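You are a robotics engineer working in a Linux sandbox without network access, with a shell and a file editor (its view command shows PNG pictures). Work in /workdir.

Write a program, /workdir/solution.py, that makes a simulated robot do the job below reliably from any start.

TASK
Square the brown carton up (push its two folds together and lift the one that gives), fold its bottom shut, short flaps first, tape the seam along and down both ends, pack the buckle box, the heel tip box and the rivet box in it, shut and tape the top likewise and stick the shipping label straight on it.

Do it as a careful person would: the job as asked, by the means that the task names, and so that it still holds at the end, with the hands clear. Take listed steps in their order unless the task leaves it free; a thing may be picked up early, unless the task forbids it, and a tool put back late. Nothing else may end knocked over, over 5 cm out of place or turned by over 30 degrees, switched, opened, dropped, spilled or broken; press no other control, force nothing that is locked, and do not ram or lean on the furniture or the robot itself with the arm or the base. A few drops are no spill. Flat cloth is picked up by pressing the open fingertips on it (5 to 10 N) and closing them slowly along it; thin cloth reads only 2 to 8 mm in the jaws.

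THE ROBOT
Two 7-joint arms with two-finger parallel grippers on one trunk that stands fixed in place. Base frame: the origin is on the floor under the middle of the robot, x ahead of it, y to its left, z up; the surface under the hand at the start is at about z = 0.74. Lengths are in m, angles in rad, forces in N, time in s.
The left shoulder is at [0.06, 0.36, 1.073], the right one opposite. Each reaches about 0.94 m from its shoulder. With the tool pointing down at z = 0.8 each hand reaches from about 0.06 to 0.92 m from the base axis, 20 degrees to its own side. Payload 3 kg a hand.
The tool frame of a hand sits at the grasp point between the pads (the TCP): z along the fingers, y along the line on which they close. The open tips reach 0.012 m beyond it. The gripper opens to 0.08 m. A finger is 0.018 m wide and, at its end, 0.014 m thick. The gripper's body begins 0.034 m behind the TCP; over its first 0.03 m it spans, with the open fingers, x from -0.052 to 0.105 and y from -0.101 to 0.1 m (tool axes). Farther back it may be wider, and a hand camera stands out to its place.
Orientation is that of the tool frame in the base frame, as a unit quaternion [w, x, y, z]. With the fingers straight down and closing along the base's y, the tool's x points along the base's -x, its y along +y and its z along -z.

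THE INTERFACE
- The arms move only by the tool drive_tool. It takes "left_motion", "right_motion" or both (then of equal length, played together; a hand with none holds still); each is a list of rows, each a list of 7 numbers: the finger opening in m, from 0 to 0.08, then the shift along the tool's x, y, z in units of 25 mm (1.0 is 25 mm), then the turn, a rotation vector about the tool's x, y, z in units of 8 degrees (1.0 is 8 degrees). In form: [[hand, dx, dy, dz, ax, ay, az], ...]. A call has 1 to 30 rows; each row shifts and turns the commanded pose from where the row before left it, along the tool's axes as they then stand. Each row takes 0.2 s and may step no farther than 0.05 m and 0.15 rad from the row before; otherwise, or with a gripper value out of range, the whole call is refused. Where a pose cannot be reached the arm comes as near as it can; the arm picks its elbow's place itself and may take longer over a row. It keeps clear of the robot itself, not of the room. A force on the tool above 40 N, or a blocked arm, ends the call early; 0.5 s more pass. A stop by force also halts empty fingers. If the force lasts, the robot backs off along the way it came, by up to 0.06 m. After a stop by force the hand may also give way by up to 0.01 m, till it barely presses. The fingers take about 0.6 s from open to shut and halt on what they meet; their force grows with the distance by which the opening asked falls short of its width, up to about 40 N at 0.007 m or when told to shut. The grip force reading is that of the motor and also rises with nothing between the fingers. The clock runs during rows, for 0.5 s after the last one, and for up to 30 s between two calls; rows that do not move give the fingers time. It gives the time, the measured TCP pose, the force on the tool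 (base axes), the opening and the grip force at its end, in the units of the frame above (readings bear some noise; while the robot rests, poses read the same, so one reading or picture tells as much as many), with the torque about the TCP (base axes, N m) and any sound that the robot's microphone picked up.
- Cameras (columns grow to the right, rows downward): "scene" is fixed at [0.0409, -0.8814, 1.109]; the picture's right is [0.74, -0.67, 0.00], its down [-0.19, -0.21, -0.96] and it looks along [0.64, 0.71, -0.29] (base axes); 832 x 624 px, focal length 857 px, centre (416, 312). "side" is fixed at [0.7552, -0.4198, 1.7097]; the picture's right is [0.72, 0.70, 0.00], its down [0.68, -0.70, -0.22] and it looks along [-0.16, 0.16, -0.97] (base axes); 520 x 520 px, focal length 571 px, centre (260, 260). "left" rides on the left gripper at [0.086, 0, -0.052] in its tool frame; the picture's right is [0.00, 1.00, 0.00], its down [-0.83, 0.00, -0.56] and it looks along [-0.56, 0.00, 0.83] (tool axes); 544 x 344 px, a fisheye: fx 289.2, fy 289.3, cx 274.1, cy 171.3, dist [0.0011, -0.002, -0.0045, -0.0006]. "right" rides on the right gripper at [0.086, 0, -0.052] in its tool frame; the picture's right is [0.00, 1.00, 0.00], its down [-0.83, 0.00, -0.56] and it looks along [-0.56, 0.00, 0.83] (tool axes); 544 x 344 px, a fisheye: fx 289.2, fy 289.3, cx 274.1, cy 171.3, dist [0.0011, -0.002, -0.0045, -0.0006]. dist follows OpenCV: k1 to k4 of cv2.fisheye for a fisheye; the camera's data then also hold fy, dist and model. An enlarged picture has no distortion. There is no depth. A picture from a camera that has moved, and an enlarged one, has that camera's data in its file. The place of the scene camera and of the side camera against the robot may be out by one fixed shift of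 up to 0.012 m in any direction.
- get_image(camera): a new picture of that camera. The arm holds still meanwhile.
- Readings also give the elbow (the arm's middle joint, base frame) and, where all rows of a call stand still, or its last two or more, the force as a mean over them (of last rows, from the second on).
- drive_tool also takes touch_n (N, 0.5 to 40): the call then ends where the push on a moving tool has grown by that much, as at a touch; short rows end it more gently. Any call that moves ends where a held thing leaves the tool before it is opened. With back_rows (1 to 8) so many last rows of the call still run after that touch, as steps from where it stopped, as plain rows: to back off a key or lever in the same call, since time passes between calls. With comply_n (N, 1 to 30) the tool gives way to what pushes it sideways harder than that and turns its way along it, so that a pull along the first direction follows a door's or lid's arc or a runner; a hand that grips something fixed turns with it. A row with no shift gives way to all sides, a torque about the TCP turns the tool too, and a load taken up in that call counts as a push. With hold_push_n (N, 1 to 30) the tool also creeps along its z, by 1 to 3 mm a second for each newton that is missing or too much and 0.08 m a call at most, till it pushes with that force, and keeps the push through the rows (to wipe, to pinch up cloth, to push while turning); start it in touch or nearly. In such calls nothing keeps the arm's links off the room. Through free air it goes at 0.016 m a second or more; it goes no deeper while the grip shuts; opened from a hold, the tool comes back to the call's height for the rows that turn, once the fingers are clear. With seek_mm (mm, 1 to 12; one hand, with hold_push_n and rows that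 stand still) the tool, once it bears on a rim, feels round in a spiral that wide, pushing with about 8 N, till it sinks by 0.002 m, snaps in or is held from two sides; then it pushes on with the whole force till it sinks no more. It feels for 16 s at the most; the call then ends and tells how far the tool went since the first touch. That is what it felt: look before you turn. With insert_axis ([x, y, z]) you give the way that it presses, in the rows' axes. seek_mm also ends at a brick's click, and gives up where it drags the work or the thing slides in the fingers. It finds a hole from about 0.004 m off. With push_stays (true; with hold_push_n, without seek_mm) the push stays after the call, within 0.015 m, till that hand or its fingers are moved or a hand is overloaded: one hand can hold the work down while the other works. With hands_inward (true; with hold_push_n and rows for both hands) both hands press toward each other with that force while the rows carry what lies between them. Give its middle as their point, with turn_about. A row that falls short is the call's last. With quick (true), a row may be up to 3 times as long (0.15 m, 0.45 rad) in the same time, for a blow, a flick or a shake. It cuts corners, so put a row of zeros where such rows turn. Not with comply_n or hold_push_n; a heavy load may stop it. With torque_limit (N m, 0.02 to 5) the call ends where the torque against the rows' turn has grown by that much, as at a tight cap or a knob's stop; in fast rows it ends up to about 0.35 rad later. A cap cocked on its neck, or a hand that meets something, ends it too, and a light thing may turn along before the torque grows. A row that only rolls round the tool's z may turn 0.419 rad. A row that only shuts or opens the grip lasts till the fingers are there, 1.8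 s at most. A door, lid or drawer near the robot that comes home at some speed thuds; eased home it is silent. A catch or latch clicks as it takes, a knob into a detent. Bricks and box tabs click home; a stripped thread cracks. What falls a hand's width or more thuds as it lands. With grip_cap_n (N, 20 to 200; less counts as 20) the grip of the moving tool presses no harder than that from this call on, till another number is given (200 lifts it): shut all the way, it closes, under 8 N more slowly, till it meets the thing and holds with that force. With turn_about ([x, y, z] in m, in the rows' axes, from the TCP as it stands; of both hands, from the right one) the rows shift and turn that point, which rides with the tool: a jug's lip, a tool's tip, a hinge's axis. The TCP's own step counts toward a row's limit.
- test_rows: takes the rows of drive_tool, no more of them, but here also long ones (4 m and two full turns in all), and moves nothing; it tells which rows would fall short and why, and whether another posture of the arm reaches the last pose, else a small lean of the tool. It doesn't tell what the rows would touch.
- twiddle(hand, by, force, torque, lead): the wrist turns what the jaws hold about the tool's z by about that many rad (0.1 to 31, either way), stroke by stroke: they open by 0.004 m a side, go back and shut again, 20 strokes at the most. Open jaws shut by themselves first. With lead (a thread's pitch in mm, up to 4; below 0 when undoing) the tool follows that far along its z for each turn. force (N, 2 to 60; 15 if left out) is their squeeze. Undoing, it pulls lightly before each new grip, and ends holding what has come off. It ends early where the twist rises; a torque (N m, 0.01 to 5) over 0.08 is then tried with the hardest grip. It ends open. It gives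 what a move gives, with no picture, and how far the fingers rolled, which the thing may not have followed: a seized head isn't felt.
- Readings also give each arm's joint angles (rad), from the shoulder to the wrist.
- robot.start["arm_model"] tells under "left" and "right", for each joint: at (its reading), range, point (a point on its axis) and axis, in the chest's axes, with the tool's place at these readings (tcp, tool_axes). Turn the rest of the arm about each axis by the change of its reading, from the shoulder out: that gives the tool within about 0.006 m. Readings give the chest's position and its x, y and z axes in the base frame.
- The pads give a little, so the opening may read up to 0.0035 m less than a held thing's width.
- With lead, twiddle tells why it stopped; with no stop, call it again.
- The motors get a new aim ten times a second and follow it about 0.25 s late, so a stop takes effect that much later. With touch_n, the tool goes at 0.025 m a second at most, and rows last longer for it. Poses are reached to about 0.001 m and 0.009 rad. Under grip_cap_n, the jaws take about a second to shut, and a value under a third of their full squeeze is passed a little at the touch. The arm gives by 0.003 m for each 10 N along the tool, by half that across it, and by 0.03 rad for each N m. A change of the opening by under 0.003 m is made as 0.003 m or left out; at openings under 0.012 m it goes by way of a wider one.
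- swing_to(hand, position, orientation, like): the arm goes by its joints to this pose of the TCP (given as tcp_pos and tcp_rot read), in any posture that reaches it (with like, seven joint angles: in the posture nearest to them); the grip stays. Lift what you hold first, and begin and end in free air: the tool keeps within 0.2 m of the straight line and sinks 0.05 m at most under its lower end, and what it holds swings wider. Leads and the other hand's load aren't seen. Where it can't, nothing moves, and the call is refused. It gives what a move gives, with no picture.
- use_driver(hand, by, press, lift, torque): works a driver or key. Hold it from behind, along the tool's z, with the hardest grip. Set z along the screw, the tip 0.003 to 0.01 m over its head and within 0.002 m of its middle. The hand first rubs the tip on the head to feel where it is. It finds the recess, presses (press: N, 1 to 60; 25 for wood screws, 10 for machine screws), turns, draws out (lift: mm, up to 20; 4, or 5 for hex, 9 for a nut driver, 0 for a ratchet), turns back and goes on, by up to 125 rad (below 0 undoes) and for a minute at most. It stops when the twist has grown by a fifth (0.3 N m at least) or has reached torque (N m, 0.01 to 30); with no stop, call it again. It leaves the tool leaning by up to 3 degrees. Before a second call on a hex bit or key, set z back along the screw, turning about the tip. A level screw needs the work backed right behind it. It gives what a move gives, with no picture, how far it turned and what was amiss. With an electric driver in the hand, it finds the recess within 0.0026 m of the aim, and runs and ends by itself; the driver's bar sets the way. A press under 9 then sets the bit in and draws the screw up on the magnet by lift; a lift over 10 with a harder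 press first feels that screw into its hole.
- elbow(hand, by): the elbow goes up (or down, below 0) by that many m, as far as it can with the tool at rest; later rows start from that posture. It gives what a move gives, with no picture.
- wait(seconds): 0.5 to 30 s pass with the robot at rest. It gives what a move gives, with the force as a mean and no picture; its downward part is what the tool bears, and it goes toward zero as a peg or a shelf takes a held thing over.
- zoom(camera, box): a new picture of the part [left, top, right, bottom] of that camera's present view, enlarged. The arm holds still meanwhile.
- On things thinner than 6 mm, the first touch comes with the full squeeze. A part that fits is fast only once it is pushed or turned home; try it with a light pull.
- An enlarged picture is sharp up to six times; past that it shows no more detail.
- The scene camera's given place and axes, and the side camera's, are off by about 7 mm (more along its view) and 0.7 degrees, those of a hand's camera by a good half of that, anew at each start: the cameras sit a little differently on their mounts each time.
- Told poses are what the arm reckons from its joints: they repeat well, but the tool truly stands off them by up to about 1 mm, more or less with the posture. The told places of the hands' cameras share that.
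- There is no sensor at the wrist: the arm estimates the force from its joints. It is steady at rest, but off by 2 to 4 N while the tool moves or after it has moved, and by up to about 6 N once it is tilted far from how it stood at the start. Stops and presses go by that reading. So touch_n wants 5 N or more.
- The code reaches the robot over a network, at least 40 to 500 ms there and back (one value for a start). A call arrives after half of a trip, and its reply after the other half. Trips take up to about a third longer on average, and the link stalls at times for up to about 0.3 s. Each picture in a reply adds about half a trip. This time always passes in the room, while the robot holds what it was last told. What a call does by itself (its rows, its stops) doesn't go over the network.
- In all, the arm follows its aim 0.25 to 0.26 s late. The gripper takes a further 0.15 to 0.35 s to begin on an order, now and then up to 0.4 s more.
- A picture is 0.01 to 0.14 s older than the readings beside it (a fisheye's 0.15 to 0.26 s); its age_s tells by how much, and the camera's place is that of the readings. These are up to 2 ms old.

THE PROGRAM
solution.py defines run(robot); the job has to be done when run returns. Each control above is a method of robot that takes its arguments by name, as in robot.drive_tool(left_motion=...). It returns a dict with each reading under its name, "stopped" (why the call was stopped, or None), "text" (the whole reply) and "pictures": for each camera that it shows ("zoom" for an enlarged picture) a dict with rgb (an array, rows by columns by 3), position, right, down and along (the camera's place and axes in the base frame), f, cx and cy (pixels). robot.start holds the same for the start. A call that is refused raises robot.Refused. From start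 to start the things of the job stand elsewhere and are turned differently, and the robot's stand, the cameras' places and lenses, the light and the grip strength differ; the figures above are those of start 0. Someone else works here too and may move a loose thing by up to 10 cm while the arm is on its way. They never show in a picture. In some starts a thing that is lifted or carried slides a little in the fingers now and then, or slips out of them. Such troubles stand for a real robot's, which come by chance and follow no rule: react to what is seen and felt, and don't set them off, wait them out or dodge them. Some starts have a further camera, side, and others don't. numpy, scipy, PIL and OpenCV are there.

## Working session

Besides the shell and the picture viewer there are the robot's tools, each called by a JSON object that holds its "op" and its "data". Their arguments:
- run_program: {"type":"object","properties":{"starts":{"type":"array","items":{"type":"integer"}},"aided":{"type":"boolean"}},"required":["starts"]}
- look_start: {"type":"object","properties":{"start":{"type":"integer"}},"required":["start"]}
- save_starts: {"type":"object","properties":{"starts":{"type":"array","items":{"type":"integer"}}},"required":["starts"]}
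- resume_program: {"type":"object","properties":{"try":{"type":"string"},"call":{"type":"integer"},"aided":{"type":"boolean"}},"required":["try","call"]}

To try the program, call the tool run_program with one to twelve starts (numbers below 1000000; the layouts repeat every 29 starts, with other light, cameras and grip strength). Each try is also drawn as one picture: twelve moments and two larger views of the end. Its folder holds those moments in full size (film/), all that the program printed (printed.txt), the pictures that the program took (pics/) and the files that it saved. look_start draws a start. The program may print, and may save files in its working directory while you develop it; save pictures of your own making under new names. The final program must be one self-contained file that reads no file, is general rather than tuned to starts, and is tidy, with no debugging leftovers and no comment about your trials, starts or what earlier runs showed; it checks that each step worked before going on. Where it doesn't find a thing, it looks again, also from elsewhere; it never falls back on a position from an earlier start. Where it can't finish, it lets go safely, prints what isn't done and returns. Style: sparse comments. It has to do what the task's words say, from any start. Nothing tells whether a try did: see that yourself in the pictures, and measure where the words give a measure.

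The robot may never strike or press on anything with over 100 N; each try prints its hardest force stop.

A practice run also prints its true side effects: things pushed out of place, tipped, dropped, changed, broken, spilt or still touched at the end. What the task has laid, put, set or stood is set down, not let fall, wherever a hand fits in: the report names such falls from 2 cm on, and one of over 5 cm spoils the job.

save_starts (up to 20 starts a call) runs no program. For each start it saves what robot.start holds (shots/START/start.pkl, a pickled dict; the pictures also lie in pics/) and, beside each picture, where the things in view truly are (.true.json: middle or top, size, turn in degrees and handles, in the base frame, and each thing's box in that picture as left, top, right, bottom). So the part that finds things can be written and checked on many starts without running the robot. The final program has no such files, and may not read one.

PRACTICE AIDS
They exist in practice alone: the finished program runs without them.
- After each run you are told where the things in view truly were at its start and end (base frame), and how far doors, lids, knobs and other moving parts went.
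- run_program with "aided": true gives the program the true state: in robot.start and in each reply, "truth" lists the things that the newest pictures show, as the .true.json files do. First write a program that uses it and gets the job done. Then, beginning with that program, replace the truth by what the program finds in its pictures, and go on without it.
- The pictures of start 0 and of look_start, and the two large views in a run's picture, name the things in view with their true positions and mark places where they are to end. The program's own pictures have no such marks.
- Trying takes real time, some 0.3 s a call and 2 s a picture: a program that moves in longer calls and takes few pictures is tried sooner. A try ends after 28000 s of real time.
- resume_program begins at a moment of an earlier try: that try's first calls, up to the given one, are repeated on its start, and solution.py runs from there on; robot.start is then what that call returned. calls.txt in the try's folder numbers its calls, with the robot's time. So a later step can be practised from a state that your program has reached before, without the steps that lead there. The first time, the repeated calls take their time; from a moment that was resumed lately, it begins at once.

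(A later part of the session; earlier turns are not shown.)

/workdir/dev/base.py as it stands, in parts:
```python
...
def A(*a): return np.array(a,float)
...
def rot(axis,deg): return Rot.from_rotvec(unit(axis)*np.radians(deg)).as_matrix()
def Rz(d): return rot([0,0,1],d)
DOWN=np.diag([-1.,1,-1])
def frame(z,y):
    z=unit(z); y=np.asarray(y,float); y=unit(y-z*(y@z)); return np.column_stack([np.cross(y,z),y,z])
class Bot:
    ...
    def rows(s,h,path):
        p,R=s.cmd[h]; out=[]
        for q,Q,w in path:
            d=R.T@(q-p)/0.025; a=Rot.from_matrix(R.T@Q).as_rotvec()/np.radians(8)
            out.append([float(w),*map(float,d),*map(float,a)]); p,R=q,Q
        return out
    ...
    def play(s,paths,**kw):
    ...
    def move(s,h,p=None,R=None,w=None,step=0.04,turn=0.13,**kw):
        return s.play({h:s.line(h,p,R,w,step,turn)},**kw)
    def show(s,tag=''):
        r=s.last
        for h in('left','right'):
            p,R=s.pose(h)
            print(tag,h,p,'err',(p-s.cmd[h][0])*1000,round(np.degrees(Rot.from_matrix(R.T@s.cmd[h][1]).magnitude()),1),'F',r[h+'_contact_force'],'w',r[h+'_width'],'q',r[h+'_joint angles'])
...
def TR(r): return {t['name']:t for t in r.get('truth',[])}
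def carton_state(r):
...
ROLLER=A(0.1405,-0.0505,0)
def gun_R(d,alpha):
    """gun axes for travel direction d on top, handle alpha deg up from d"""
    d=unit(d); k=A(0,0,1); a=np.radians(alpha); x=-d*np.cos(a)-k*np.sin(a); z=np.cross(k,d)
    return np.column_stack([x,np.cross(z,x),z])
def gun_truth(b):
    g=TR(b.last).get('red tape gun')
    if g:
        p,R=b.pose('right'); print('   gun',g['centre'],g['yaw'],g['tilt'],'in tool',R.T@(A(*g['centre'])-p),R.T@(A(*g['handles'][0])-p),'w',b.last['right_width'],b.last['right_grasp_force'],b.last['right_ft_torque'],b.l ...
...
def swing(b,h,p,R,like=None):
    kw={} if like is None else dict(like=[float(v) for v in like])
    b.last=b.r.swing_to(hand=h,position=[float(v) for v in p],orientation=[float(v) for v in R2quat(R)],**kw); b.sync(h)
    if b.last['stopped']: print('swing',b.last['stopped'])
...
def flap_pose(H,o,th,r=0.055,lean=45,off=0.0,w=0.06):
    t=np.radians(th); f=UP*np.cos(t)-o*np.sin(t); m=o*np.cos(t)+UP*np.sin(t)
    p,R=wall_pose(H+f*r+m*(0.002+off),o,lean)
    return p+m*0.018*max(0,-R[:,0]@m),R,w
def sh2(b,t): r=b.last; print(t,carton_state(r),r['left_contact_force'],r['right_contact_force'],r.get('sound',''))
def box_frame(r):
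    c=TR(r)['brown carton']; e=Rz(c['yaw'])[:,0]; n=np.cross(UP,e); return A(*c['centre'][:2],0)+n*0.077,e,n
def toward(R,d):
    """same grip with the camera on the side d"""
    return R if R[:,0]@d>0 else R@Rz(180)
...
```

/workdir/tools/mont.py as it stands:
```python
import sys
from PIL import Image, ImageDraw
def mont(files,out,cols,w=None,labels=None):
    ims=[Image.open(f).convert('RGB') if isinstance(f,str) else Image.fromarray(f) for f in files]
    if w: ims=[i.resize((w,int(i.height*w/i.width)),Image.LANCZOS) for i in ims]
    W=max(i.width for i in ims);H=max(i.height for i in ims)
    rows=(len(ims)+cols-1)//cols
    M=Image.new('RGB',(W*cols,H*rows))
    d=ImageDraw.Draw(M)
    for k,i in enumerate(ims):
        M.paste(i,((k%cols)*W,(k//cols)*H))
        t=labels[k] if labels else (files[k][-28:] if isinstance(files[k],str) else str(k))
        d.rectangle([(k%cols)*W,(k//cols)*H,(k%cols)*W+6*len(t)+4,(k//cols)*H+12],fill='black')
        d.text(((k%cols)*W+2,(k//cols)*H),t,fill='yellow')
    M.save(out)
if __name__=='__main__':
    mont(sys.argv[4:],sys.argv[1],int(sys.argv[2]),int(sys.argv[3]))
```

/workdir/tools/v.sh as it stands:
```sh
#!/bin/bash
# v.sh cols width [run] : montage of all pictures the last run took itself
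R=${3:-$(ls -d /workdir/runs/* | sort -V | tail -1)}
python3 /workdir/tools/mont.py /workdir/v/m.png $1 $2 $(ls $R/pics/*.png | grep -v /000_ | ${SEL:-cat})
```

{"op": "resume_program", "data": {"try": "025_start0", "call": 130, "aided": true}}

```text
start 0: the program ran to its end; ended at 349 s after 21 calls; force stops 0; side effects: ct carton back bottom is still touched; picture: runs/028_start0/film.png
truly, at the start (base frame, m): brown carton middle [0.55, -0.288, 0.742], turned -98.0 degrees; buckle box middle [0.436, 0.031, 0.766], turned 101.0 degrees; brown carton inside top [0.509, -0.282, 0.818], turned -98.0 degrees; heel tip box middle [0.522, 0.048, 0.767], turned 101.0 degrees; rivet box middle [0.604, 0.064, 0.764], turned 101.0 degrees; shipping label middle [0.722, -0.034, 0.815], turned -91.0 degrees; brown carton front bottom flap middle [0.465, -0.275, 0.742], turned to 0.0 degrees (shut 90.0, open 0.0); brown carton left bottom flap middle [0.473, -0.246, 0.748], turned to 0.0 degrees (shut 90.0, open 0.0); brown carton back bottom flap middle [0.444, -0.424, 0.751], turned to 0.0 degrees (shut 90.0, open 0.0); brown carton right bottom flap middle [0.443, -0.454, 0.744], turned to -0.0 degrees (shut 90.0, open 0.0); brown carton left wall middle [0.555, -0.258, 0.748], turned to 2.0 degrees (shut 90.0, open 0.0); brown carton back wall middle [0.529, -0.436, 0.751], turned to 178.0 degrees (shut 90.0, open 0.0); brown carton right wall middle [0.525, -0.466, 0.744], turned to 2.0 degrees (shut 90.0, open 0.0); order board middle [0.521, 0.038, 0.744], turned 11.0 degrees; brown carton left top flap middle [0.636, -0.269, 0.748], turned to 0.0 degrees (shut 90.0, open 0.0); brown carton front top flap middle [0.636, -0.3, 0.742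], turned to 0.0 degrees (shut 90.0, open 0.0)
truly, at the end (base frame, m): brown carton middle [0.537, -0.338, 0.864], turned 17.0 degrees; buckle box middle [0.436, 0.031, 0.766], turned 101.0 degrees; brown carton inside top [0.515, -0.264, 0.906], turned 17.0 degrees; heel tip box middle [0.522, 0.048, 0.767], turned 101.0 degrees; rivet box middle [0.604, 0.064, 0.764], turned 101.0 degrees; shipping label middle [0.722, -0.034, 0.815], turned -91.0 degrees; brown carton left bottom flap middle [0.451, -0.284, 0.91], turned to 87.5 degrees (shut 90.0, open 0.0); brown carton left wall middle [0.414, -0.294, 0.864], turned to 88.7 degrees (shut 90.0, open 0.0); brown carton back bottom flap middle [0.506, -0.223, 0.929], turned to 64.5 degrees (shut 90.0, open 0.0); brown carton front bottom flap middle [0.537, -0.339, 0.95], turned to -1.4 degrees (shut 90.0, open 0.0); brown carton back wall middle [0.496, -0.19, 0.864], turned to 91.3 degrees (shut 90.0, open 0.0); brown carton left top flap middle [0.414, -0.294, 0.782], turned to -0.0 degrees (shut 90.0, open 0.0); brown carton right bottom flap middle [0.582, -0.243, 0.909], turned to 88.6 degrees (shut 90.0, open 0.0); brown carton back top flap middle [0.496, -0.19, 0.778], turned to -0.1 degrees (shut 90.0, open 0.0); brown carton front top flap middle [0.537, -0.337, 0.778], turned to 1.4 degrees (shut 90.0, open 0.0); brown carton right wall middle [0.619, -0.233, 0.864], turned to 88.7 degrees (shut 90.0, open 0.0)
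truly, parts that move: brown carton front bottom flap turns from 90 (shut) to 0 (open) degrees: 0 at the start, -1.9 to 1.3 on the way, -1.4 at the end; brown carton left bottom flap turns from 90 (shut) to 0 (open) degrees: 0 at the start, 0 to 93.8 on the way, 87.5 at the end; brown carton back bottom flap turns from 90 (shut) to 0 (open) degrees: 0 at the start, -0.4 to 64.5 on the way, 64.5 at the end; brown carton right bottom flap turns from 90 (shut) to 0 (open) degrees: -0 at the start, -0 to 94.7 on the way, 88.6 at the end; brown carton left wall turns from 90 (shut) to 0 (open) degrees: 2 at the start, 2 to 88.7 on the way, 88.7 at the end; brown carton back wall turns from 90 (shut) to 0 (open) degrees: 178 at the start, 91.3 to 178 on the way, 91.3 at the end; brown carton right wall turns from 90 (shut) to 0 (open) degrees: 2 at the start, 2 to 88.7 on the way, 88.7 at the end; brown carton left top flap turns from 90 (shut) to 0 (open) degrees: 0 at the start, 0 to 0 on the way, -0 at the end
[ 0.525 -0.25   0.   ] [1. 0. 0.]
 left [0.5296 0.0003 1.0596] err [0. 0. 0.] 0.0 F [0.3, -1.8, -0.8] w 0.0598 q [0.29, 0.019, 0.251, 2.21, 1.066, 0.747, -0.201]
 right [ 0.5302 -0.4203  1.0599] err [0. 0. 0.] 0.0 F [-0.1, -0.2, 0.3] w 0.0304 q [-0.127, -0.204, 0.0, 2.33, 0.003, 1.018, -0.129]
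 left [ 0.368  -0.173   0.9965] err [0. 0. 0.] 0.0 F [2.7, -0.5, 0.3] w 0.0598 q [0.798, 0.482, 0.616, 2.124, -1.906, 1.663, -0.661]
 right [ 0.5302 -0.4201  1.0598] err [ 0.   0.2 -0.1] 0.0 F [-0.4, -0.2, 0.2] w 0.0304 q [-0.127, -0.204, 0.0, 2.33, 0.003, 1.018, -0.129]
hold C[0.528, -0.349, 0.864] yaw12.0 tilt90 rw87.6 | B: l92.1 r92.6 f1.3 b1.2 | T: r0.0 f0.9 b1.0  [2.4, 0.1, -0.3] [-0.2, -0.6, 2.0] 
[ 0.512  -0.2737  0.    ] [0.9781 0.2079 0.    ]
pinch C[0.528, -0.349, 0.864] yaw12.0 tilt90 rw87.6 | B: l92.5 r93.1 f1.3 b-0.4 | T: l-0.0 r0.0 f1.1 b1.0  [2.0, -1.2, -0.5] [-0.14, 0.13, 0.1] 0.0024 [ 0.9  0.8  0.5  1.7 -1.8  1.8 -0.7] 
10 C[0.528, -0.349, 0.864] yaw12.0 tilt90 rw87.5 | B: l92.6 r93.2 f1.3 b9.1 | T: l-0.0 r0.0 f0.9 b1.0  [3.6, 0.6, 1.5] [1.0, 0.4, 2.1] 
     [-0.14, 0.12, 0.11] 0.0024
20 C[0.528, -0.349, 0.864] yaw12.0 tilt90 rw87.4 | B: l92.3 r93.0 f1.3 b18.9 | T: l-0.0 r0.0 f1.2 b1.0  [2.8, 0.3, 2.4] [0.1, -0.3, 1.8] 
     [-0.36, 0.3, 0.03] 0.0024
40 C[0.535, -0.339, 0.864] yaw17.0 tilt90 rw87.4 | B: l93.5 r94.3 f1.3 b37.2 | T: l-0.0 r0.0 f-0.0 b0.8  [-0.2, 2.9, 4.9] [2.1, -3.2, -1.4] 
     [-0.78, 0.26, 0.76] 0.0032
55 C[0.538, -0.339, 0.864] yaw19.0 tilt90 rw87.4 | B: l93.8 r94.7 f-1.9 b43.3 | T: l-0.0 r0.0 f2.5 b-0.5  [-6.1, 12.8, 18.8] [7.1, -11.2, -3.9] 
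     [-0.91, 0.18, 0.9] 0.0056
65 C[0.537, -0.337, 0.864] yaw17.0 tilt90 rw88.4 | B: l92.4 r92.6 f-1.4 b64.4 | T: l-0.0 r0.0 f1.3 b-0.1  [1.7, 1.2, 3.9] [0.1, -1.1, 1.7] 
     [-0.21, 0.22, 0.49] 0.0028
 left [ 0.4117 -0.2657  0.9357] err [0.235  1.5904 0.456 ] 0.9 F [1.7, 1.2, 3.9] w 0.0028 q [1.019, 0.941, 0.463, 1.482, -1.864, 1.803, -1.943]
 right [ 0.525  -0.2852  0.9192] err [ 0.  -0.2  0.2] 0.2 F [0.1, -1.1, 1.7] w 0.0801 q [0.141, 0.023, 0.019, 2.487, -0.007, 0.634, -1.405]
let go C[0.537, -0.337, 0.864] yaw17.0 tilt90 rw88.7 | B: l87.5 r88.6 f-1.4 b64.5 | T: l-0.0 f1.4 b-0.1  [1.5, 0.7, 3.3] [0.4, 0.1, -0.7] 
up C[0.537, -0.338, 0.864] yaw17.0 tilt90 rw88.7 | B: l87.5 r88.6 f-1.4 b64.5 | T: l-0.0 f1.4 b-0.1  [2.1, 0.7, 3.2] [-0.4, -0.4, -0.6]
```

```bash
cd /workdir; tools/v.sh 3 520; ls runs/028_start0/pics; tail -24 runs/028_start0/calls.txt
```

```text
175_side.json
175_side.png
176_side.json
176_side.png
181_side.json
181_side.png
187_scene.json
187_scene.png
193_scene.json
193_scene.png
196_scene.json
196_scene.png
197_side.json
197_side.png
128 313.7 s drive_tool
129 315.9 s drive_tool
130 316.2 s get_image
131 316.5 s get_image
132 321.6 s swing_to
133 324.9 s drive_tool
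134 326.3 s drive_tool
135 329.0 s drive_tool
136 329.3 s get_image
137 330.6 s drive_tool
138 332.3 s drive_tool
139 333.7 s drive_tool
140 334.6 s drive_tool
141 334.9 s get_image
142 336.6 s drive_tool
143 338.1 s drive_tool
144 340.2 s drive_tool
145 342.2 s drive_tool
146 343.8 s drive_tool
147 344.0 s get_image
148 346.7 s drive_tool
149 348.0 s drive_tool
150 348.2 s get_image
151 348.7 s get_image
```

View /workdir/v/m.png

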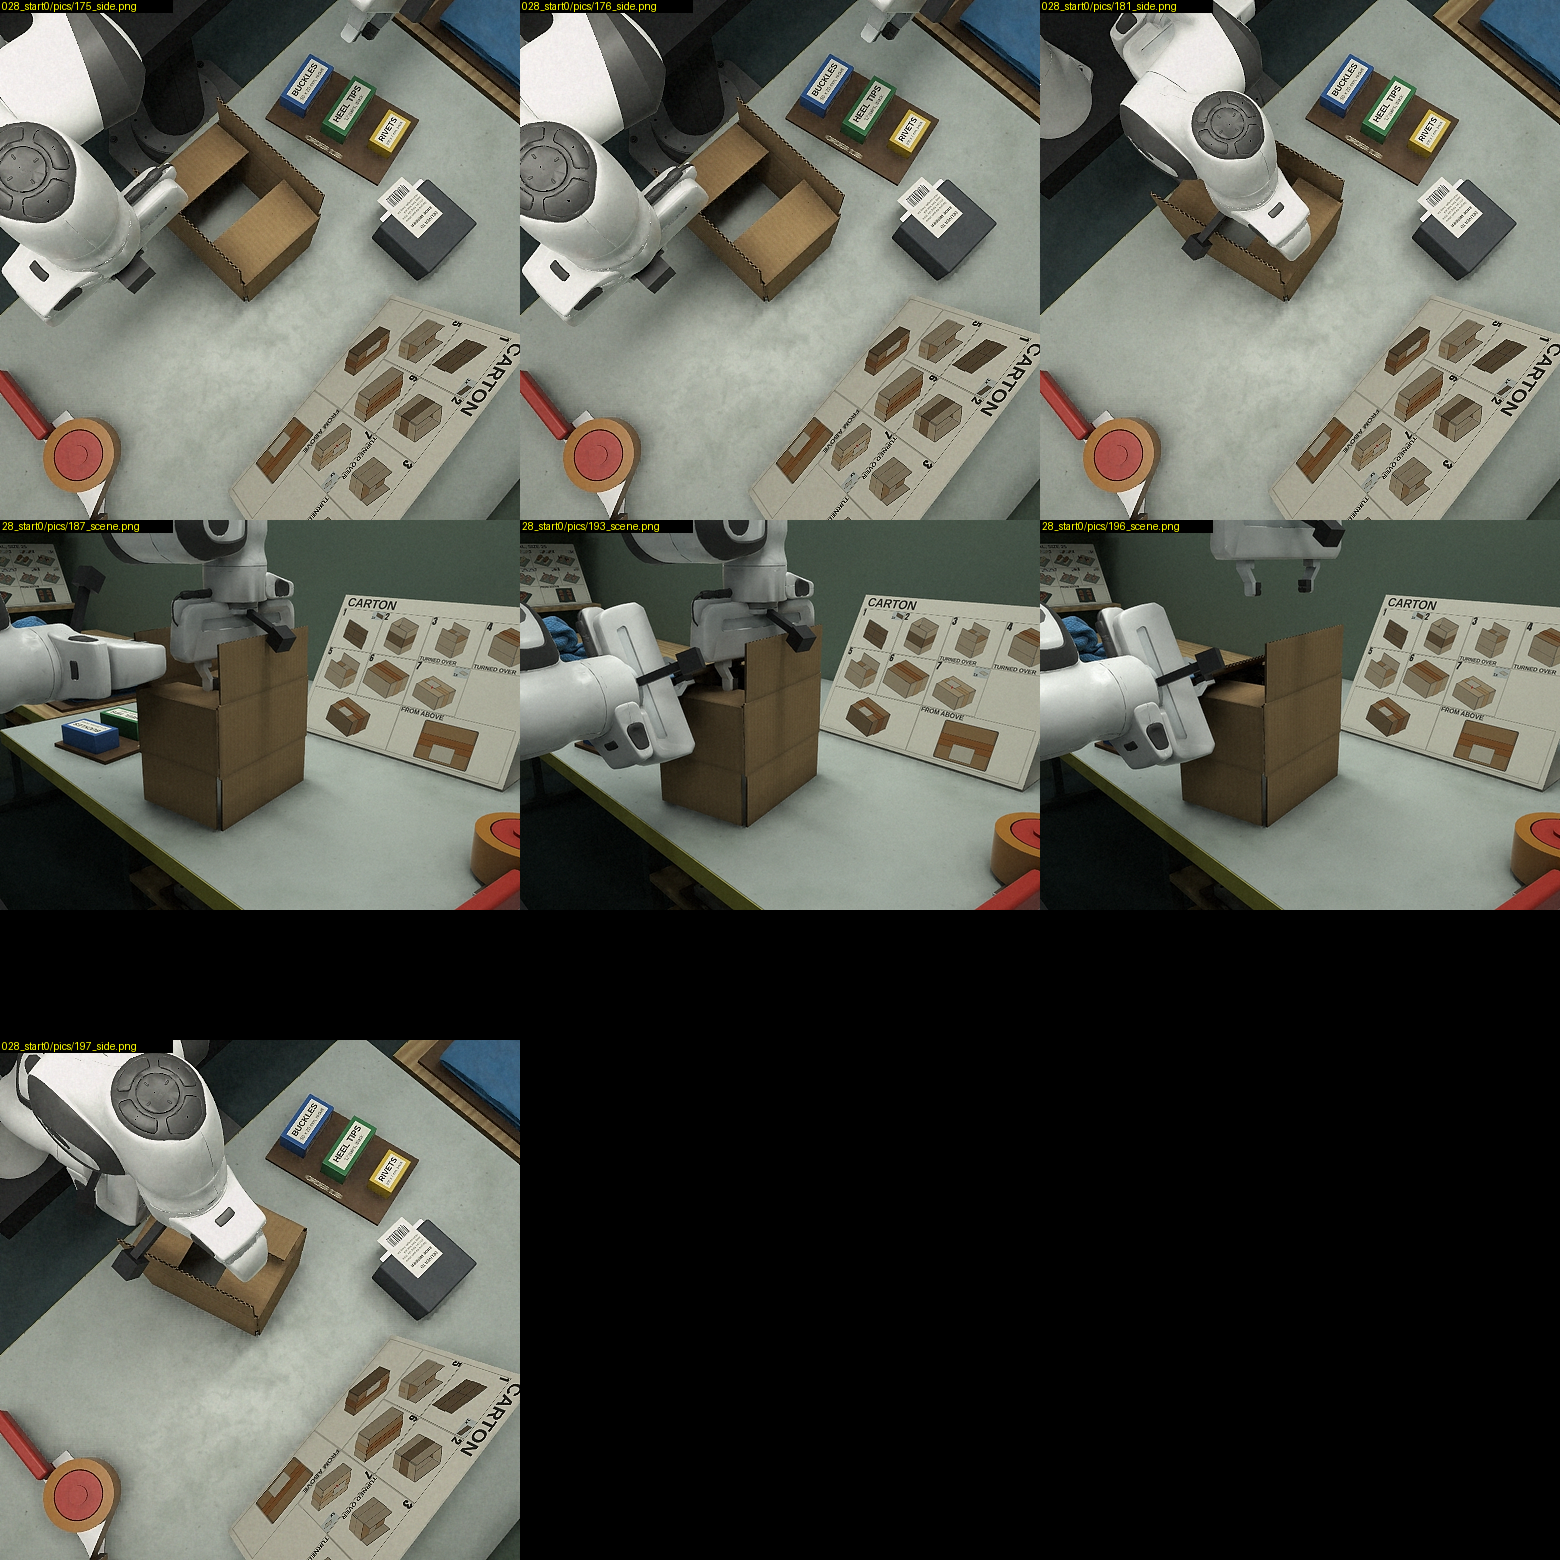

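```bash
cd /workdir; for r in 014 016; do echo "== $r"; sed -n '/^def run/,$p' runs/${r}_start0/solution.py; done
```

```text
== 014
def run(robot):
    b=Bot(robot)
    G=A(0.58,-0.684,0.769); Rg=Rz(-4); grip=A(-0.047,-0.0176,0.0)
    R=Rg@DOWN
    b.move('right',G+Rg@grip+[0,0,0.15],R,0.06); robot.get_image(camera='right')
    b.move('right',G+Rg@grip); gun_truth(b)
    b.move('right',w=0.0); b.move('right'); gun_truth(b)
    b.move('right',b.cmd['right'][0]+[0,0,0.03],step=0.005); gun_truth(b)
    b.move('right',b.cmd['right'][0]+[0,0,0.15],step=0.02); gun_truth(b)
    robot.get_image(camera='scene')
    b.last=robot.wait(seconds=3); gun_truth(b)
    def pose(P,al):
        Q=gun_R(A(-1,0,0),al); return P+Q@(grip-ROLLER),Q@DOWN
    p,R=pose(A(0.62,-0.3,0.85),90); print(p)
    b.move('right',p,R,step=0.02,turn=0.08); b.show(); gun_truth(b)
    robot.get_image(camera='scene'); robot.get_image(camera='right')
== 016
def run(robot):
    b=Bot(robot); b.w['right']=0.0
    grip=A(-0.047,-0.0176,0.0)
    d=A(-0.990,0.139,0)
    def pose(P,al):
        Q=gun_R(d,al); return P+Q@(grip-ROLLER),Q@DOWN
    def rp():
        p,R=b.pose('right'); return p+R@DOWN@(ROLLER-grip)
    def sh(t): 
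        r=b.last; print(t,rp(),r['right_contact_force'],r['right_ft_torque'],carton_state(r)[:40],r.get('sound',''),[ (k,v) for k,v in TR(r).items() if 'tape' in k and 'gun' not in k])
    sc=robot.get_image(camera='scene')['pictures']['scene']
    C=A(0.555,-0.258,0.80)
    P=C-d*0.06
    b.move('right',*pose(P,100),step=0.02,turn=0.08); sh('over')
    zoom_at(robot,'scene',P,0.05,sc)
    b.move('right',*pose(P-[0,0,0.045],100),touch_n=6); sh('touch')
    P=rp()-[0,0,0.006]
    b.move('right',*pose(P,100)); sh('press')
    for k in range(4):
        P=P+d*0.03; b.move('right',*pose(P,100),step=0.005); sh('drag')
    zoom_at(robot,'scene',C-[0,0,0.04],0.13,sc)
    for k in range(4):
        P=P-d*0.03; b.move('right',*pose(P,100),step=0.005); sh('back')
    zoom_at(robot,'scene',C-[0,0,0.04],0.13,sc)
    P=P+[0,0,0.05]; b.move('right',*pose(P,100),step=0.005); sh('up')
    zoom_at(robot,'scene',C-[0,0,0.04],0.13,sc)
```

```bash
cd /workdir; cat >> dev/base.py <<'EOF'
GRIP=A(-0.047,-0.0176,0.0)
def gpose(P,d,al):
    Q=gun_R(d,al); return P+Q@(GRIP-ROLLER),Q@DOWN,0.0
def roller(b):
    p,R=b.pose('right'); return p+R@DOWN@(ROLLER-GRIP)
def shg(b,t):
    r=b.last; print(t,roller(b),'R',r['right_contact_force'],r['right_ft_torque'],'L',r['left_contact_force'],carton_state(r),r.get('sound',''),[(k,v) for k,v in TR(r).items() if 'tape' in k and 'gun' not in k])
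def hold_pose(c,e,n,th,x=-0.06,r=0.06,down=0.0):
    t=np.radians(th); w=2*(0.077-r*np.sin(t))
    return c+e*x+UP*(0.912+r*np.cos(t)+0.002+0.012-down),toward(frame(-UP,n),-e),float(np.clip(w,0,0.08))
EOF
cat > dev/e1.py <<'EOF'
def run(robot):
    b=Bot(robot)
    def sh(t): sh2(b,t)
    c,e,n=box_frame(robot.get_image(camera='side')); print(c,e)
    R=toward(frame(-UP,e),-n); P=c-n*0.04+UP*(0.908+0.012-0.001)
    H=c+n*0.077+UP*0.912; RL=toward(frame(e,n),UP); g=UP*0.055-e*0.097
    swing(b,'left',H+g-e*0.06+UP*0.12+n*0.05,RL,[0.7,0.5,0.6,2.1,-2,1.6,-0.6]); sh('swung')
    b.move('left',H+g-e*0.06+UP*0.12,RL,0.03); b.move('left',H+g-e*0.06); sh('left')
    b.move('right',P+UP*0.13,R,0.08); b.move('right',P+UP*0.045); b.move('right',P,step=0.005); sh('hold')
    b.move('left',H+g,step=0.01); b.move('left',w=0.0,grip_cap_n=40); b.move('left'); sh('pinch')
    def roll(a0,a1):
        b.play({'left':[(H+rot(e,t)@g,rot(e,t)@RL,0.0) for t in np.linspace(a0,a1,int((a1-a0)/3)+2)[1:]]}); sh(a1)
    roll(0,20); roll(20,40)
    b.move('right',P+UP*0.04,step=0.01); sh('let go'); b.move('right',P+UP*0.13); sh('up')
    roll(40,55); roll(55,68)
    H2=c-n*0.077+UP*0.912
    def pose(t,off=0): return flap_pose(H2,-n,t,0.062,45,off,0.04)
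    p,R,w=pose(0,0.04); b.move('right',p+UP*0.08,R,w); b.move('right',*pose(0,0.015))
    def arc(a0,a1):
        b.play({'right':[pose(t) for t in np.linspace(a0,a1,int(abs(a1-a0)/3)+2)[1:]]}); sh(a1)
    arc(-10,10); arc(10,30); arc(30,60); arc(60,90); robot.get_image(camera='scene')
    b.last=robot.wait(seconds=5)
    b.move('left',w=0.02); b.move('left',b.cmd['left'][0]-e*0.04,step=0.01); sh('left out')
    arc(90,40); b.move('right',b.cmd['right'][0]+UP*0.1-n*0.12); sh('right out')
    b.move('left',b.cmd['left'][0]+UP*0.12)
    c,e,n=box_frame(robot.get_image(camera='side')); print(c,e)
    p,R,w=hold_pose(c,e,n,30); swing(b,'left',p+UP*0.1,R); b.show()
    b.move('left',p+UP*0.02,R,w)
    for a0,a1 in((30,50),(50,70),(70,90)):
        b.play({'left':[hold_pose(c,e,n,t) for t in np.linspace(a0,a1,7)[1:]]}); sh(a1)
    b.move('left',*hold_pose(c,e,n,90,down=0.003)); sh('press')
    robot.get_image(camera='scene'); robot.get_image(camera='side')
    G=A(0.58,-0.684,0.769); Rg=Rz(-4); R=Rg@DOWN
    b.move('right',G+Rg@GRIP+UP*0.15,R,0.06); b.move('right',G+Rg@GRIP)
    b.move('right',w=0.0,grip_cap_n=200); b.move('right'); b.move('right',b.cmd['right'][0]+UP*0.03,step=0.005)
    b.move('right',b.cmd['right'][0]+UP*0.25,step=0.02); gun_truth(b)
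    P=c+e*(0.107+0.04)+UP*0.86
    b.move('right',*gpose(P+UP*0.1-n*0.15,-e,100),step=0.02,turn=0.08); b.show()
    b.move('right',*gpose(P+UP*0.1,-e,100),step=0.02); b.move('right',*gpose(P,-e,100),step=0.02); shg(b,'ready'); b.show()
    robot.get_image(camera='scene'); robot.get_image(camera='side')
EOF
cat dev/base.py dev/cam.py dev/e1.py > solution.py
```

```text
(no output)
```

{"op": "resume_program", "data": {"try": "025_start0", "call": 130, "aided": true}}

```text
start 0: the program crashed; ended at 378 s after 29 calls; force stops 0; side effects: none; picture: runs/029_start0/film.png
truly, at the start (base frame, m): brown carton middle [0.55, -0.288, 0.742], turned -98.0 degrees; buckle box middle [0.436, 0.031, 0.766], turned 101.0 degrees; brown carton inside top [0.509, -0.282, 0.818], turned -98.0 degrees; heel tip box middle [0.522, 0.048, 0.767], turned 101.0 degrees; rivet box middle [0.604, 0.064, 0.764], turned 101.0 degrees; shipping label middle [0.722, -0.034, 0.815], turned -91.0 degrees; brown carton front bottom flap middle [0.465, -0.275, 0.742], turned to 0.0 degrees (shut 90.0, open 0.0); brown carton left bottom flap middle [0.473, -0.246, 0.748], turned to 0.0 degrees (shut 90.0, open 0.0); brown carton back bottom flap middle [0.444, -0.424, 0.751], turned to 0.0 degrees (shut 90.0, open 0.0); brown carton right bottom flap middle [0.443, -0.454, 0.744], turned to -0.0 degrees (shut 90.0, open 0.0); brown carton left wall middle [0.555, -0.258, 0.748], turned to 2.0 degrees (shut 90.0, open 0.0); brown carton back wall middle [0.529, -0.436, 0.751], turned to 178.0 degrees (shut 90.0, open 0.0); brown carton right wall middle [0.525, -0.466, 0.744], turned to 2.0 degrees (shut 90.0, open 0.0); order board middle [0.521, 0.038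, 0.744], turned 11.0 degrees; brown carton left top flap middle [0.636, -0.269, 0.748], turned to 0.0 degrees (shut 90.0, open 0.0); brown carton front top flap middle [0.636, -0.3, 0.742], turned to 0.0 degrees (shut 90.0, open 0.0)
truly, at the end (base frame, m): brown carton middle [0.527, -0.313, 0.864], turned 12.0 degrees; buckle box middle [0.436, 0.031, 0.766], turned 101.0 degrees; brown carton inside top [0.511, -0.238, 0.906], turned 12.0 degrees; heel tip box middle [0.522, 0.048, 0.767], turned 101.0 degrees; rivet box middle [0.604, 0.064, 0.764], turned 101.0 degrees; shipping label middle [0.722, -0.034, 0.815], turned -91.0 degrees; brown carton left bottom flap middle [0.443, -0.251, 0.911], turned to 86.5 degrees (shut 90.0, open 0.0); brown carton back bottom flap middle [0.499, -0.186, 0.942], turned to 39.0 degrees (shut 90.0, open 0.0); brown carton left wall middle [0.406, -0.26, 0.864], turned to 90.4 degrees (shut 90.0, open 0.0); brown carton front bottom flap middle [0.521, -0.284, 0.937], turned to 49.3 degrees (shut 90.0, open 0.0); brown carton back wall middle [0.494, -0.163, 0.864], turned to 89.6 degrees (shut 90.0, open 0.0); brown carton right bottom flap middle [0.578, -0.224, 0.91], turned to 87.3 degrees (shut 90.0, open 0.0); brown carton left top flap middle [0.406, -0.26, 0.782], turned to -0.0 degrees (shut 90.0, open 0.0); brown carton back top flap middle [0.494, -0.163, 0.778], turned to 0.6 degrees (shut 90.0, open 0.0); brown carton right wall middle [0.615, -0.215, 0.864], turned to 90.4 degrees (shut 90.0, open 0.0); brown carton front top flap middle [0.527, -0.311, 0.778], turned to 1.7 degrees (shut 90.0, open 0.0)
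truly, parts that move: brown carton front bottom flap turns from 90 (shut) to 0 (open) degrees: 0 at the start, 0 to 85.7 on the way, 49.3 at the end; brown carton left bottom flap turns from 90 (shut) to 0 (open) degrees: 0 at the start, 0 to 92.7 on the way, 86.5 at the end; brown carton back bottom flap turns from 90 (shut) to 0 (open) degrees: 0 at the start, 0 to 68.3 on the way, 39 at the end; brown carton right bottom flap turns from 90 (shut) to 0 (open) degrees: -0 at the start, -0 to 92.4 on the way, 87.3 at the end; brown carton left wall turns from 90 (shut) to 0 (open) degrees: 2 at the start, 2 to 92.4 on the way, 90.4 at the end; brown carton back wall turns from 90 (shut) to 0 (open) degrees: 178 at the start, 87.6 to 178 on the way, 89.6 at the end; brown carton right wall turns from 90 (shut) to 0 (open) degrees: 2 at the start, 2 to 92.4 on the way, 90.4 at the end; brown carton left top flap turns from 90 (shut) to 0 (open) degrees: 0 at the start, 0 to 0 on the way, -0 at the end
.3] [0.0, -0.4, 0.0] 
68 C[0.526, -0.325, 0.864] yaw0.0 tilt90 rw87.4 | B: l87.2 r89.1 f0.2 b67.6 | T: l-0.0 f0.0 b1.0  [2.2, -0.5, 2.6] [-0.3, -0.5, -0.1] 
10 C[0.527, -0.323, 0.864] yaw0.0 tilt90 rw87.5 | B: l87.3 r89.1 f6.2 b67.9 | T: l-0.0 f0.2 b1.6  [2.3, 1.9, 3.3] [-1.5, -2.6, 1.4] 
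30 C[0.53, -0.321, 0.864] yaw1.0 tilt90 rw87.7 | B: l87.8 r89.1 f22.2 b68.3 | T: l-0.0 f0.2 b2.6  [3.7, 4.1, 3.5] [-1.1, -6.7, 3.8] 
60 C[0.53, -0.322, 0.864] yaw1.0 tilt90 rw88.0 | B: l88.5 r89.0 f50.3 b68.2 | T: l-0.0 f0.7 b2.0  [3.8, 2.1, 2.7] [-0.8, -4.0, 9.2] 
90 C[0.53, -0.321, 0.864] yaw1.0 tilt90 rw88.0 | B: l89.5 r89.2 f84.6 b68.2 | T: l-0.0 f0.4 b2.3  [3.3, 3.6, 3.2] [-0.8, -4.7, 6.6] 
left out C[0.526, -0.309, 0.864] yaw9.0 tilt90 rw92.4 | B: l89.2 r89.6 f85.4 b56.8 | T: l-0.0 r0.0 f1.4  [7.5, -0.7, 5.2] [-3.2, 1.1, 5.6] 
40 C[0.525, -0.31, 0.865] yaw10.0 tilt90 rw92.3 | B: l88.8 r88.7 f49.7 b56.7 | T: l-0.0 f1.9 b0.7  [3.8, -0.1, 5.0] [-1.9, 0.5, 0.4] 
right out C[0.525, -0.31, 0.865] yaw10.0 tilt90 rw92.2 | B: l88.8 r88.7 f49.7 b56.7 | T: l-0.0 f1.8 b0.7  [3.7, 0.6, 5.6] [-1.8, -0.5, 0.3] 
SHORT left [ 0.3882 -0.2222  1.0278] err [  0.2      1.7951 -24.8034] 0.2 F [1.8, -0.1, -0.9] w 0.0196 q [0.78, 0.56, 0.649, 1.941, -1.95, 1.66, -1.977]
SHORT right [ 0.5253 -0.4231  1.0634] err [0.3    0.4285 0.4983] 0.3 F [-1.2, -0.2, 0.7] w 0.0403 q [0.012, -0.056, -0.41, 2.208, 0.698, 1.398, -2.239]
Traceback (most recent call last):
  File "solution.py", line 185, in run
    b.move('left',b.cmd['left'][0]+UP*0.12)
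    ~~~~~~^^^^^^^^^^^^^^^^^^^^^^^^^^^^^^^^^
  File "solution.py", line 49, in move
    return s.play({h:s.line(h,p,R,w,step,turn)},**kw)
           ~~~~~~^^^^^^^^^^^^^^^^^^^^^^^^^^^^^^^^^^^^
  File "solution.py", line 46, in play
    s.show('SHORT'); raise RuntimeError(f'{h} fell short {e:.3f} {a:.2f} '+r['text'][:300])
                     ^^^^^^^^^^^^^^^^^^^^^^^^^^^^^^^^^^^^^^^^^^^^^^^^^^^^^^^^^^^^^^^^^^^^^^
RuntimeError: left fell short 0.025 0.00 clock: 377.6
left_tcp_pos: [0.3882, -0.2222, 1.0278]
left_tcp_rot: [-0.396, 0.587, -0.394, 0.586]
left_contact_force: [1.8, -0.1, -0.9]
left_ft_torque: [-0.22, 0.26, 0.02]
left_width: 0.0196
left_grasp_force: 0.1
left_joint angles: [0.78, 0.56, 0.649, 1.941, -1.95, 1.66, -1.977]
left_elbow: [0.184,
```

```bash
cd /workdir; cut -c1-200 runs/029_start0/printed.txt | head -12; tail -12 runs/029_start0/calls.txt
cat > dev/e1.py <<'EOF'
def run(robot):
    b=Bot(robot); b.w['left']=0.0; b.w['right']=0.04
    def sh(t): sh2(b,t)
    c,e,n=A(0.525,-0.25,0),A(1,0,0),A(0,1,0)
    H=c+n*0.077+UP*0.912; RL=toward(frame(e,n),UP); g=UP*0.055-e*0.097
    def roll(a0,a1):
        b.play({'left':[(H+rot(e,t)@g,rot(e,t)@RL,0.0) for t in np.linspace(a0,a1,int(abs(a1-a0)/3)+2)[1:]]}); sh(a1)
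    H2=c-n*0.077+UP*0.912
    def pose(t,off=0): return flap_pose(H2,-n,t,0.062,45,off,0.04)
    def arc(a0,a1):
        b.play({'right':[pose(t) for t in np.linspace(a0,a1,int(abs(a1-a0)/3)+2)[1:]]}); sh(a1)
    arc(90,40); b.move('right',b.cmd['right'][0]+UP*0.1-n*0.15); sh('right out')
    roll(68,40); b.move('left',w=0.025); sh('open')
    for dx in(0,-0.02,-0.04,-0.06):
        p,R=b.cmd['left']; r=robot.test_rows(left_motion=b.rows('left',[(p+e*dx,R,0.025)]+[(p+e*dx+UP*0.03*k,R,0.025) for k in range(1,6)])); print(dx,r['text'][:400])
    b.move('left',b.cmd['left'][0]+rot(e,40)@UP*0.04-e*0.01,step=0.01); sh('left out')
    b.move('left',b.cmd['left'][0]+UP*0.04)
    c,e,n=box_frame(robot.get_image(camera='side')); print(c,e)
    p,R,w=hold_pose(c,e,n,30); swing(b,'left',p+UP*0.1,R); b.show(); sh('swung')
    b.move('left',p+UP*0.02,R,w)
    for a0,a1 in((30,50),(50,70),(70,90)):
        b.play({'left':[hold_pose(c,e,n,t) for t in np.linspace(a0,a1,7)[1:]]}); sh(a1)
    b.move('left',*hold_pose(c,e,n,90,down=0.003)); sh('press')
    robot.get_image(camera='scene'); robot.get_image(camera='side')
    G=A(0.58,-0.684,0.769); Rg=Rz(-4); R=Rg@DOWN
    b.move('right',G+Rg@GRIP+UP*0.15,R,0.06); b.move('right',G+Rg@GRIP)
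    b.move('right',w=0.0,grip_cap_n=200); b.move('right'); b.move('right',b.cmd['right'][0]+UP*0.03,step=0.005)
    b.move('right',b.cmd['right'][0]+UP*0.25,step=0.02); gun_truth(b)
    P=c+e*(0.107+0.04)+UP*0.86
    b.move('right',*gpose(P+UP*0.1-n*0.15,-e,100),step=0.02,turn=0.08); b.show()
    b.move('right',*gpose(P+UP*0.1,-e,100),step=0.02); b.move('right',*gpose(P,-e,100),step=0.02); shg(b,'ready'); b.show()
    robot.get_image(camera='scene'); robot.get_image(camera='side')
EOF
cat dev/base.py dev/cam.py dev/e1.py > solution.py
```

```text
[ 0.525 -0.25   0.   ] [1. 0. 0.]
swung C[0.525, -0.327, 0.864] yaw0.0 tilt90 rw87.6 | B: l77.4 r78.1 f1.3 b0.1 | T: l-0.0 r0.0 f0.7  [2.8, -0.8, 0.2] [0.4, -0.5, -0.5] 
left C[0.525, -0.327, 0.864] yaw0.0 tilt90 rw87.6 | B: l77.4 r78.1 f1.3 b0.1 | T: l-0.0 f0.7 b1.1  [2.4, -0.6, 0.0] [-0.1, -0.3, -0.2] 
hold C[0.525, -0.326, 0.864] yaw-1.0 tilt90 rw87.6 | B: l92.2 r91.9 f1.3 b0.1 | T: l-0.0 r0.0 f0.6  [2.2, -0.7, 0.9] [0.9, -1.2, 2.4] 
pinch C[0.525, -0.326, 0.864] yaw0.0 tilt90 rw87.5 | B: l92.7 r92.4 f1.3 b0.3 | T: l-0.0 r0.0 f0.7  [1.8, 1.7, 0.1] [0.5, -0.7, 1.7] 
20 C[0.525, -0.327, 0.864] yaw0.0 tilt90 rw87.4 | B: l92.7 r92.4 f1.3 b19.1 | T: l-0.0 r0.0 f0.8  [1.5, 1.9, 2.6] [1.0, -0.9, 1.6] 
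40 C[0.525, -0.326, 0.864] yaw0.0 tilt90 rw87.4 | B: l92.7 r92.3 f1.3 b38.9 | T: l-0.0 r0.0 f0.6  [3.3, -0.9, 2.4] [0.9, 0.5, 1.5] 
let go C[0.525, -0.326, 0.864] yaw0.0 tilt90 rw87.5 | B: l86.2 r88.5 f1.3 b39.0 | T: l-0.0 f0.4 b1.1  [3.1, -0.4, 2.6] [-0.3, 0.0, -0.2] 
up C[0.525, -0.326, 0.864] yaw0.0 tilt90 rw87.5 | B: l82.9 r88.4 f1.1 b39.1 | T: l-0.0 f0.3 b1.1  [3.3, 0.1, 2.3] [0.0, -0.7, 0.0] 
55 C[0.526, -0.326, 0.864] yaw0.0 tilt90 rw87.4 | B: l85.5 r88.8 f0.2 b54.1 | T: l-0.0 f0.2 b1.0  [1.4, 0.0, 3.3] [0.0, -0.4, 0.0] 
68 C[0.526, -0.325, 0.864] yaw0.0 tilt90 rw87.4 | B: l87.2 r89.1 f0.2 b67.6 | T: l-0.0 f0.0 b1.0  [2.2, -0.5, 2.6] [-0.3, -0.5, -0.1] 
10 C[0.527, -0.323, 0.864] yaw0.0 tilt90 rw87.5 | B: l87.3 r89.1 f6.2 b67.9 | T: l-0.0 f0.2 b1.6  [2.3, 1.9, 3.3] [-1.5, -2.6, 1.4] 
148 350.4 s drive_tool
149 352.5 s drive_tool
150 354.7 s drive_tool
151 357.6 s drive_tool
152 360.6 s drive_tool
153 360.8 s get_image
154 366.6 s wait
155 368.8 s drive_tool
156 370.4 s drive_tool
157 374.5 s drive_tool
158 376.1 s drive_tool
159 377.6 s drive_tool
```

{"op": "resume_program", "data": {"try": "029_start0", "call": 154, "aided": true}}

```text
start 0: the program ran to its end; ended at 419 s after 30 calls; force stops 0; side effects: ct carton back bottom is still touched; ct carton front bottom is still touched; ct gun is still touched; picture: runs/030_start0/film.png
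truly, at the start (base frame, m): brown carton middle [0.55, -0.288, 0.742], turned -98.0 degrees; buckle box middle [0.436, 0.031, 0.766], turned 101.0 degrees; brown carton inside top [0.509, -0.282, 0.818], turned -98.0 degrees; heel tip box middle [0.522, 0.048, 0.767], turned 101.0 degrees; rivet box middle [0.604, 0.064, 0.764], turned 101.0 degrees; shipping label middle [0.722, -0.034, 0.815], turned -91.0 degrees; brown carton front bottom flap middle [0.465, -0.275, 0.742], turned to 0.0 degrees (shut 90.0, open 0.0); brown carton left bottom flap middle [0.473, -0.246, 0.748], turned to 0.0 degrees (shut 90.0, open 0.0); brown carton back bottom flap middle [0.444, -0.424, 0.751], turned to 0.0 degrees (shut 90.0, open 0.0); brown carton right bottom flap middle [0.443, -0.454, 0.744], turned to -0.0 degrees (shut 90.0, open 0.0); brown carton left wall middle [0.555, -0.258, 0.748], turned to 2.0 degrees (shut 90.0, open 0.0); brown carton back wall middle [0.529, -0.436, 0.751], turned to 178.0 degrees (shut 90.0, open 0.0); brown carton right wall middle [0.525, -0.466, 0.744], turned to 2.0 degrees (shut 90.0, open 0.0); order board middle [0.521, 0.038, 0.744], turned 11.0 degrees; brown carton left top flap middle [0.636, -0.269, 0.748], turned to 0.0 degrees (shut 90.0, open 0.0); brown carton front top flap middle [0.636, -0.3, 0.742], turned to 0.0 degrees (shut 90.0, open 0.0)
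truly, at the end (base frame, m): brown carton middle [0.551, -0.336, 0.864], turned 0.0 degrees; buckle box middle [0.436, 0.031, 0.766], turned 101.0 degrees; brown carton inside top [0.55, -0.259, 0.906], turned 0.0 degrees; heel tip box middle [0.522, 0.048, 0.767], turned 101.0 degrees; rivet box middle [0.604, 0.064, 0.764], turned 101.0 degrees; shipping label middle [0.722, -0.034, 0.815], turned -91.0 degrees; brown carton left bottom flap middle [0.482, -0.26, 0.908], turned to 89.6 degrees (shut 90.0, open 0.0); brown carton left wall middle [0.444, -0.26, 0.864], turned to 89.3 degrees (shut 90.0, open 0.0); red tape gun middle [0.749, -0.248, 0.988], turned -180.0 degrees; brown carton back bottom flap middle [0.551, -0.22, 0.913], turned to 88.7 degrees (shut 90.0, open 0.0); brown carton front bottom flap middle [0.55, -0.298, 0.913], turned to 89.0 degrees (shut 90.0, open 0.0); brown carton back wall middle [0.551, -0.182, 0.864], turned to 90.7 degrees (shut 90.0, open 0.0); brown carton left top flap middle [0.444, -0.26, 0.782], turned to -0.0 degrees (shut 90.0, open 0.0); brown carton right bottom flap middle [0.619, -0.258, 0.908], turned to 89.6 degrees (shut 90.0, open 0.0); brown carton back top flap middle [0.551, -0.183, 0.778], turned to 1.0 degrees (shut 90.0, open 0.0); brown carton front top flap middle [0.551, -0.335, 0.778], turned to 0.7 degrees (shut 90.0, open 0.0)
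truly, parts that move: brown carton front bottom flap turns from 90 (shut) to 0 (open) degrees: 0 at the start, 0 to 89 on the way, 89 at the end; brown carton left bottom flap turns from 90 (shut) to 0 (open) degrees: 0 at the start, 0 to 92.7 on the way, 89.6 at the end; brown carton back bottom flap turns from 90 (shut) to 0 (open) degrees: 0 at the start, 0 to 88.7 on the way, 88.7 at the end; brown carton right bottom flap turns from 90 (shut) to 0 (open) degrees: -0 at the start, -0 to 92.4 on the way, 89.6 at the end; brown carton left wall turns from 90 (shut) to 0 (open) degrees: 2 at the start, 2 to 89.4 on the way, 89.3 at the end; brown carton back wall turns from 90 (shut) to 0 (open) degrees: 178 at the start, 90.6 to 178 on the way, 90.7 at the end; brown carton right wall turns from 90 (shut) to 0 (open) degrees: 2 at the start, 2 to 89.4 on the way, 89.3 at the end; brown carton left top flap turns from 90 (shut) to 0 (open) degrees: 0 at the start, 0 to 0 on the way, -0 at the end
d fall short: row 5, 6 (row 5: the arm would meet the other arm; short by 0.03 m and 0.0 rad; no clear posture reaches the last pose from here; it does with the tool turned by [0.0, -0.262, 0.017] rad about the base axes)
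-0.06 left hand would fall short: row 4, 5, 6 (row 4: the arm would meet the other arm; short by 0.026 m and 0.0 rad; no clear posture reaches the last pose from here; it does with the tool turned by [0.0, -0.209, -0.175] rad about the base axes)
left out C[0.529, -0.327, 0.864] yaw0.0 tilt90 rw89.1 | B: l87.5 r86.8 f48.5 b39.0 | T: l-0.0 f1.3 b0.2  [2.7, 0.1, -1.1] [-1.3, -0.3, 0.5] 
[ 0.529 -0.25   0.   ] [1. 0. 0.]
 left [ 0.4688 -0.2504  1.0777] err [0. 0. 0.] 0.0 F [0.2, 1.0, -0.2] w 0.0245 q [0.979, 0.635, 0.002, 1.131, 0.0, 1.375, 0.979]
 right [ 0.5245 -0.4517  1.0605] err [-0.5     1.8285 -2.4017] 0.2 F [-1.7, 0.4, 0.8] w 0.0403 q [-0.019, -0.014, -0.438, 2.166, 0.686, 1.44, -2.281]
swung C[0.549, -0.333, 0.864] yaw0.0 tilt90 rw89.1 | B: l87.5 r86.8 f48.5 b38.9 | T: l-0.0 f1.3 b0.2  [0.2, 1.0, -0.2] [-1.7, 0.4, 0.8] 
50 C[0.55, -0.334, 0.864] yaw0.0 tilt90 rw89.2 | B: l87.7 r87.1 f53.3 b44.4 | T: l-0.0 f1.4 b0.1  [0.1, 2.6, 2.7] [-2.3, 0.4, 0.1] 
70 C[0.55, -0.336, 0.864] yaw0.0 tilt90 rw89.4 | B: l88.6 r88.2 f70.5 b63.2 | T: l-0.0 f1.4 b-0.1  [0.5, 2.5, 4.8] [-2.2, 0.3, 0.2] 
90 C[0.551, -0.336, 0.864] yaw0.0 tilt90 rw89.3 | B: l89.5 r89.4 f85.8 b84.2 | T: l-0.0 f1.0 b0.7  [0.7, 0.8, 7.5] [-2.2, 0.4, 0.1] 
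press C[0.551, -0.336, 0.864] yaw0.0 tilt90 rw89.3 | B: l89.6 r89.5 f87.6 b86.7 | T: l-0.0 f0.8 b0.8  [0.6, 0.6, 8.4] [-2.2, 0.4, 0.2] 
   gun [0.58, -0.682, 1.049] -4.0 0 in tool [-0.0468  0.0175 -0.0026] [ 0.0473  0.0013 -0.0021] w 0.022 39.9 [-0.19, 0.28, 0.0] [-0.9, 0.3, -4.8]
 left [ 0.4697 -0.2503  0.9269] err [ 0.7 -0.3  3.9] 0.3 F [0.1, 0.9, 6.6] w 0.035 q [1.007, 0.733, -0.038, 1.358, 0.031, 1.051, 0.967]
 right [ 0.7407 -0.3975  1.1354] err [-0.2592  2.5    -3.5384] 0.5 F [-3.4, 0.6, -1.8] w 0.022 q [-0.209, 0.716, -0.267, 1.304, 1.548, 2.019, 1.264]
ready [ 0.6752 -0.2483  0.8568] R [-2.8, 0.9, -2.0] [-0.19, -0.12, -0.27] L [0.4, 1.3, 6.5] C[0.551, -0.336, 0.864] yaw0.0 tilt90 lw89.3 | B: l89.6 r89.6 f89.0 b88.7 | T: l-0.0 f0.7 b1.0   []
 left [ 0.4697 -0.2502  0.9269] err [ 0.7 -0.2  3.9] 0.3 F [0.4, 1.3, 6.5] w 0.035 q [1.007, 0.733, -0.038, 1.358, 0.031, 1.051, 0.967]
 right [ 0.7398 -0.2478  1.0359] err [-1.1592  2.2    -3.0384] 0.2 F [-2.8, 0.9, -2.0] w 0.022 q [-0.01, 0.705, -0.192, 1.538, 1.567, 1.772, 1.07]
```

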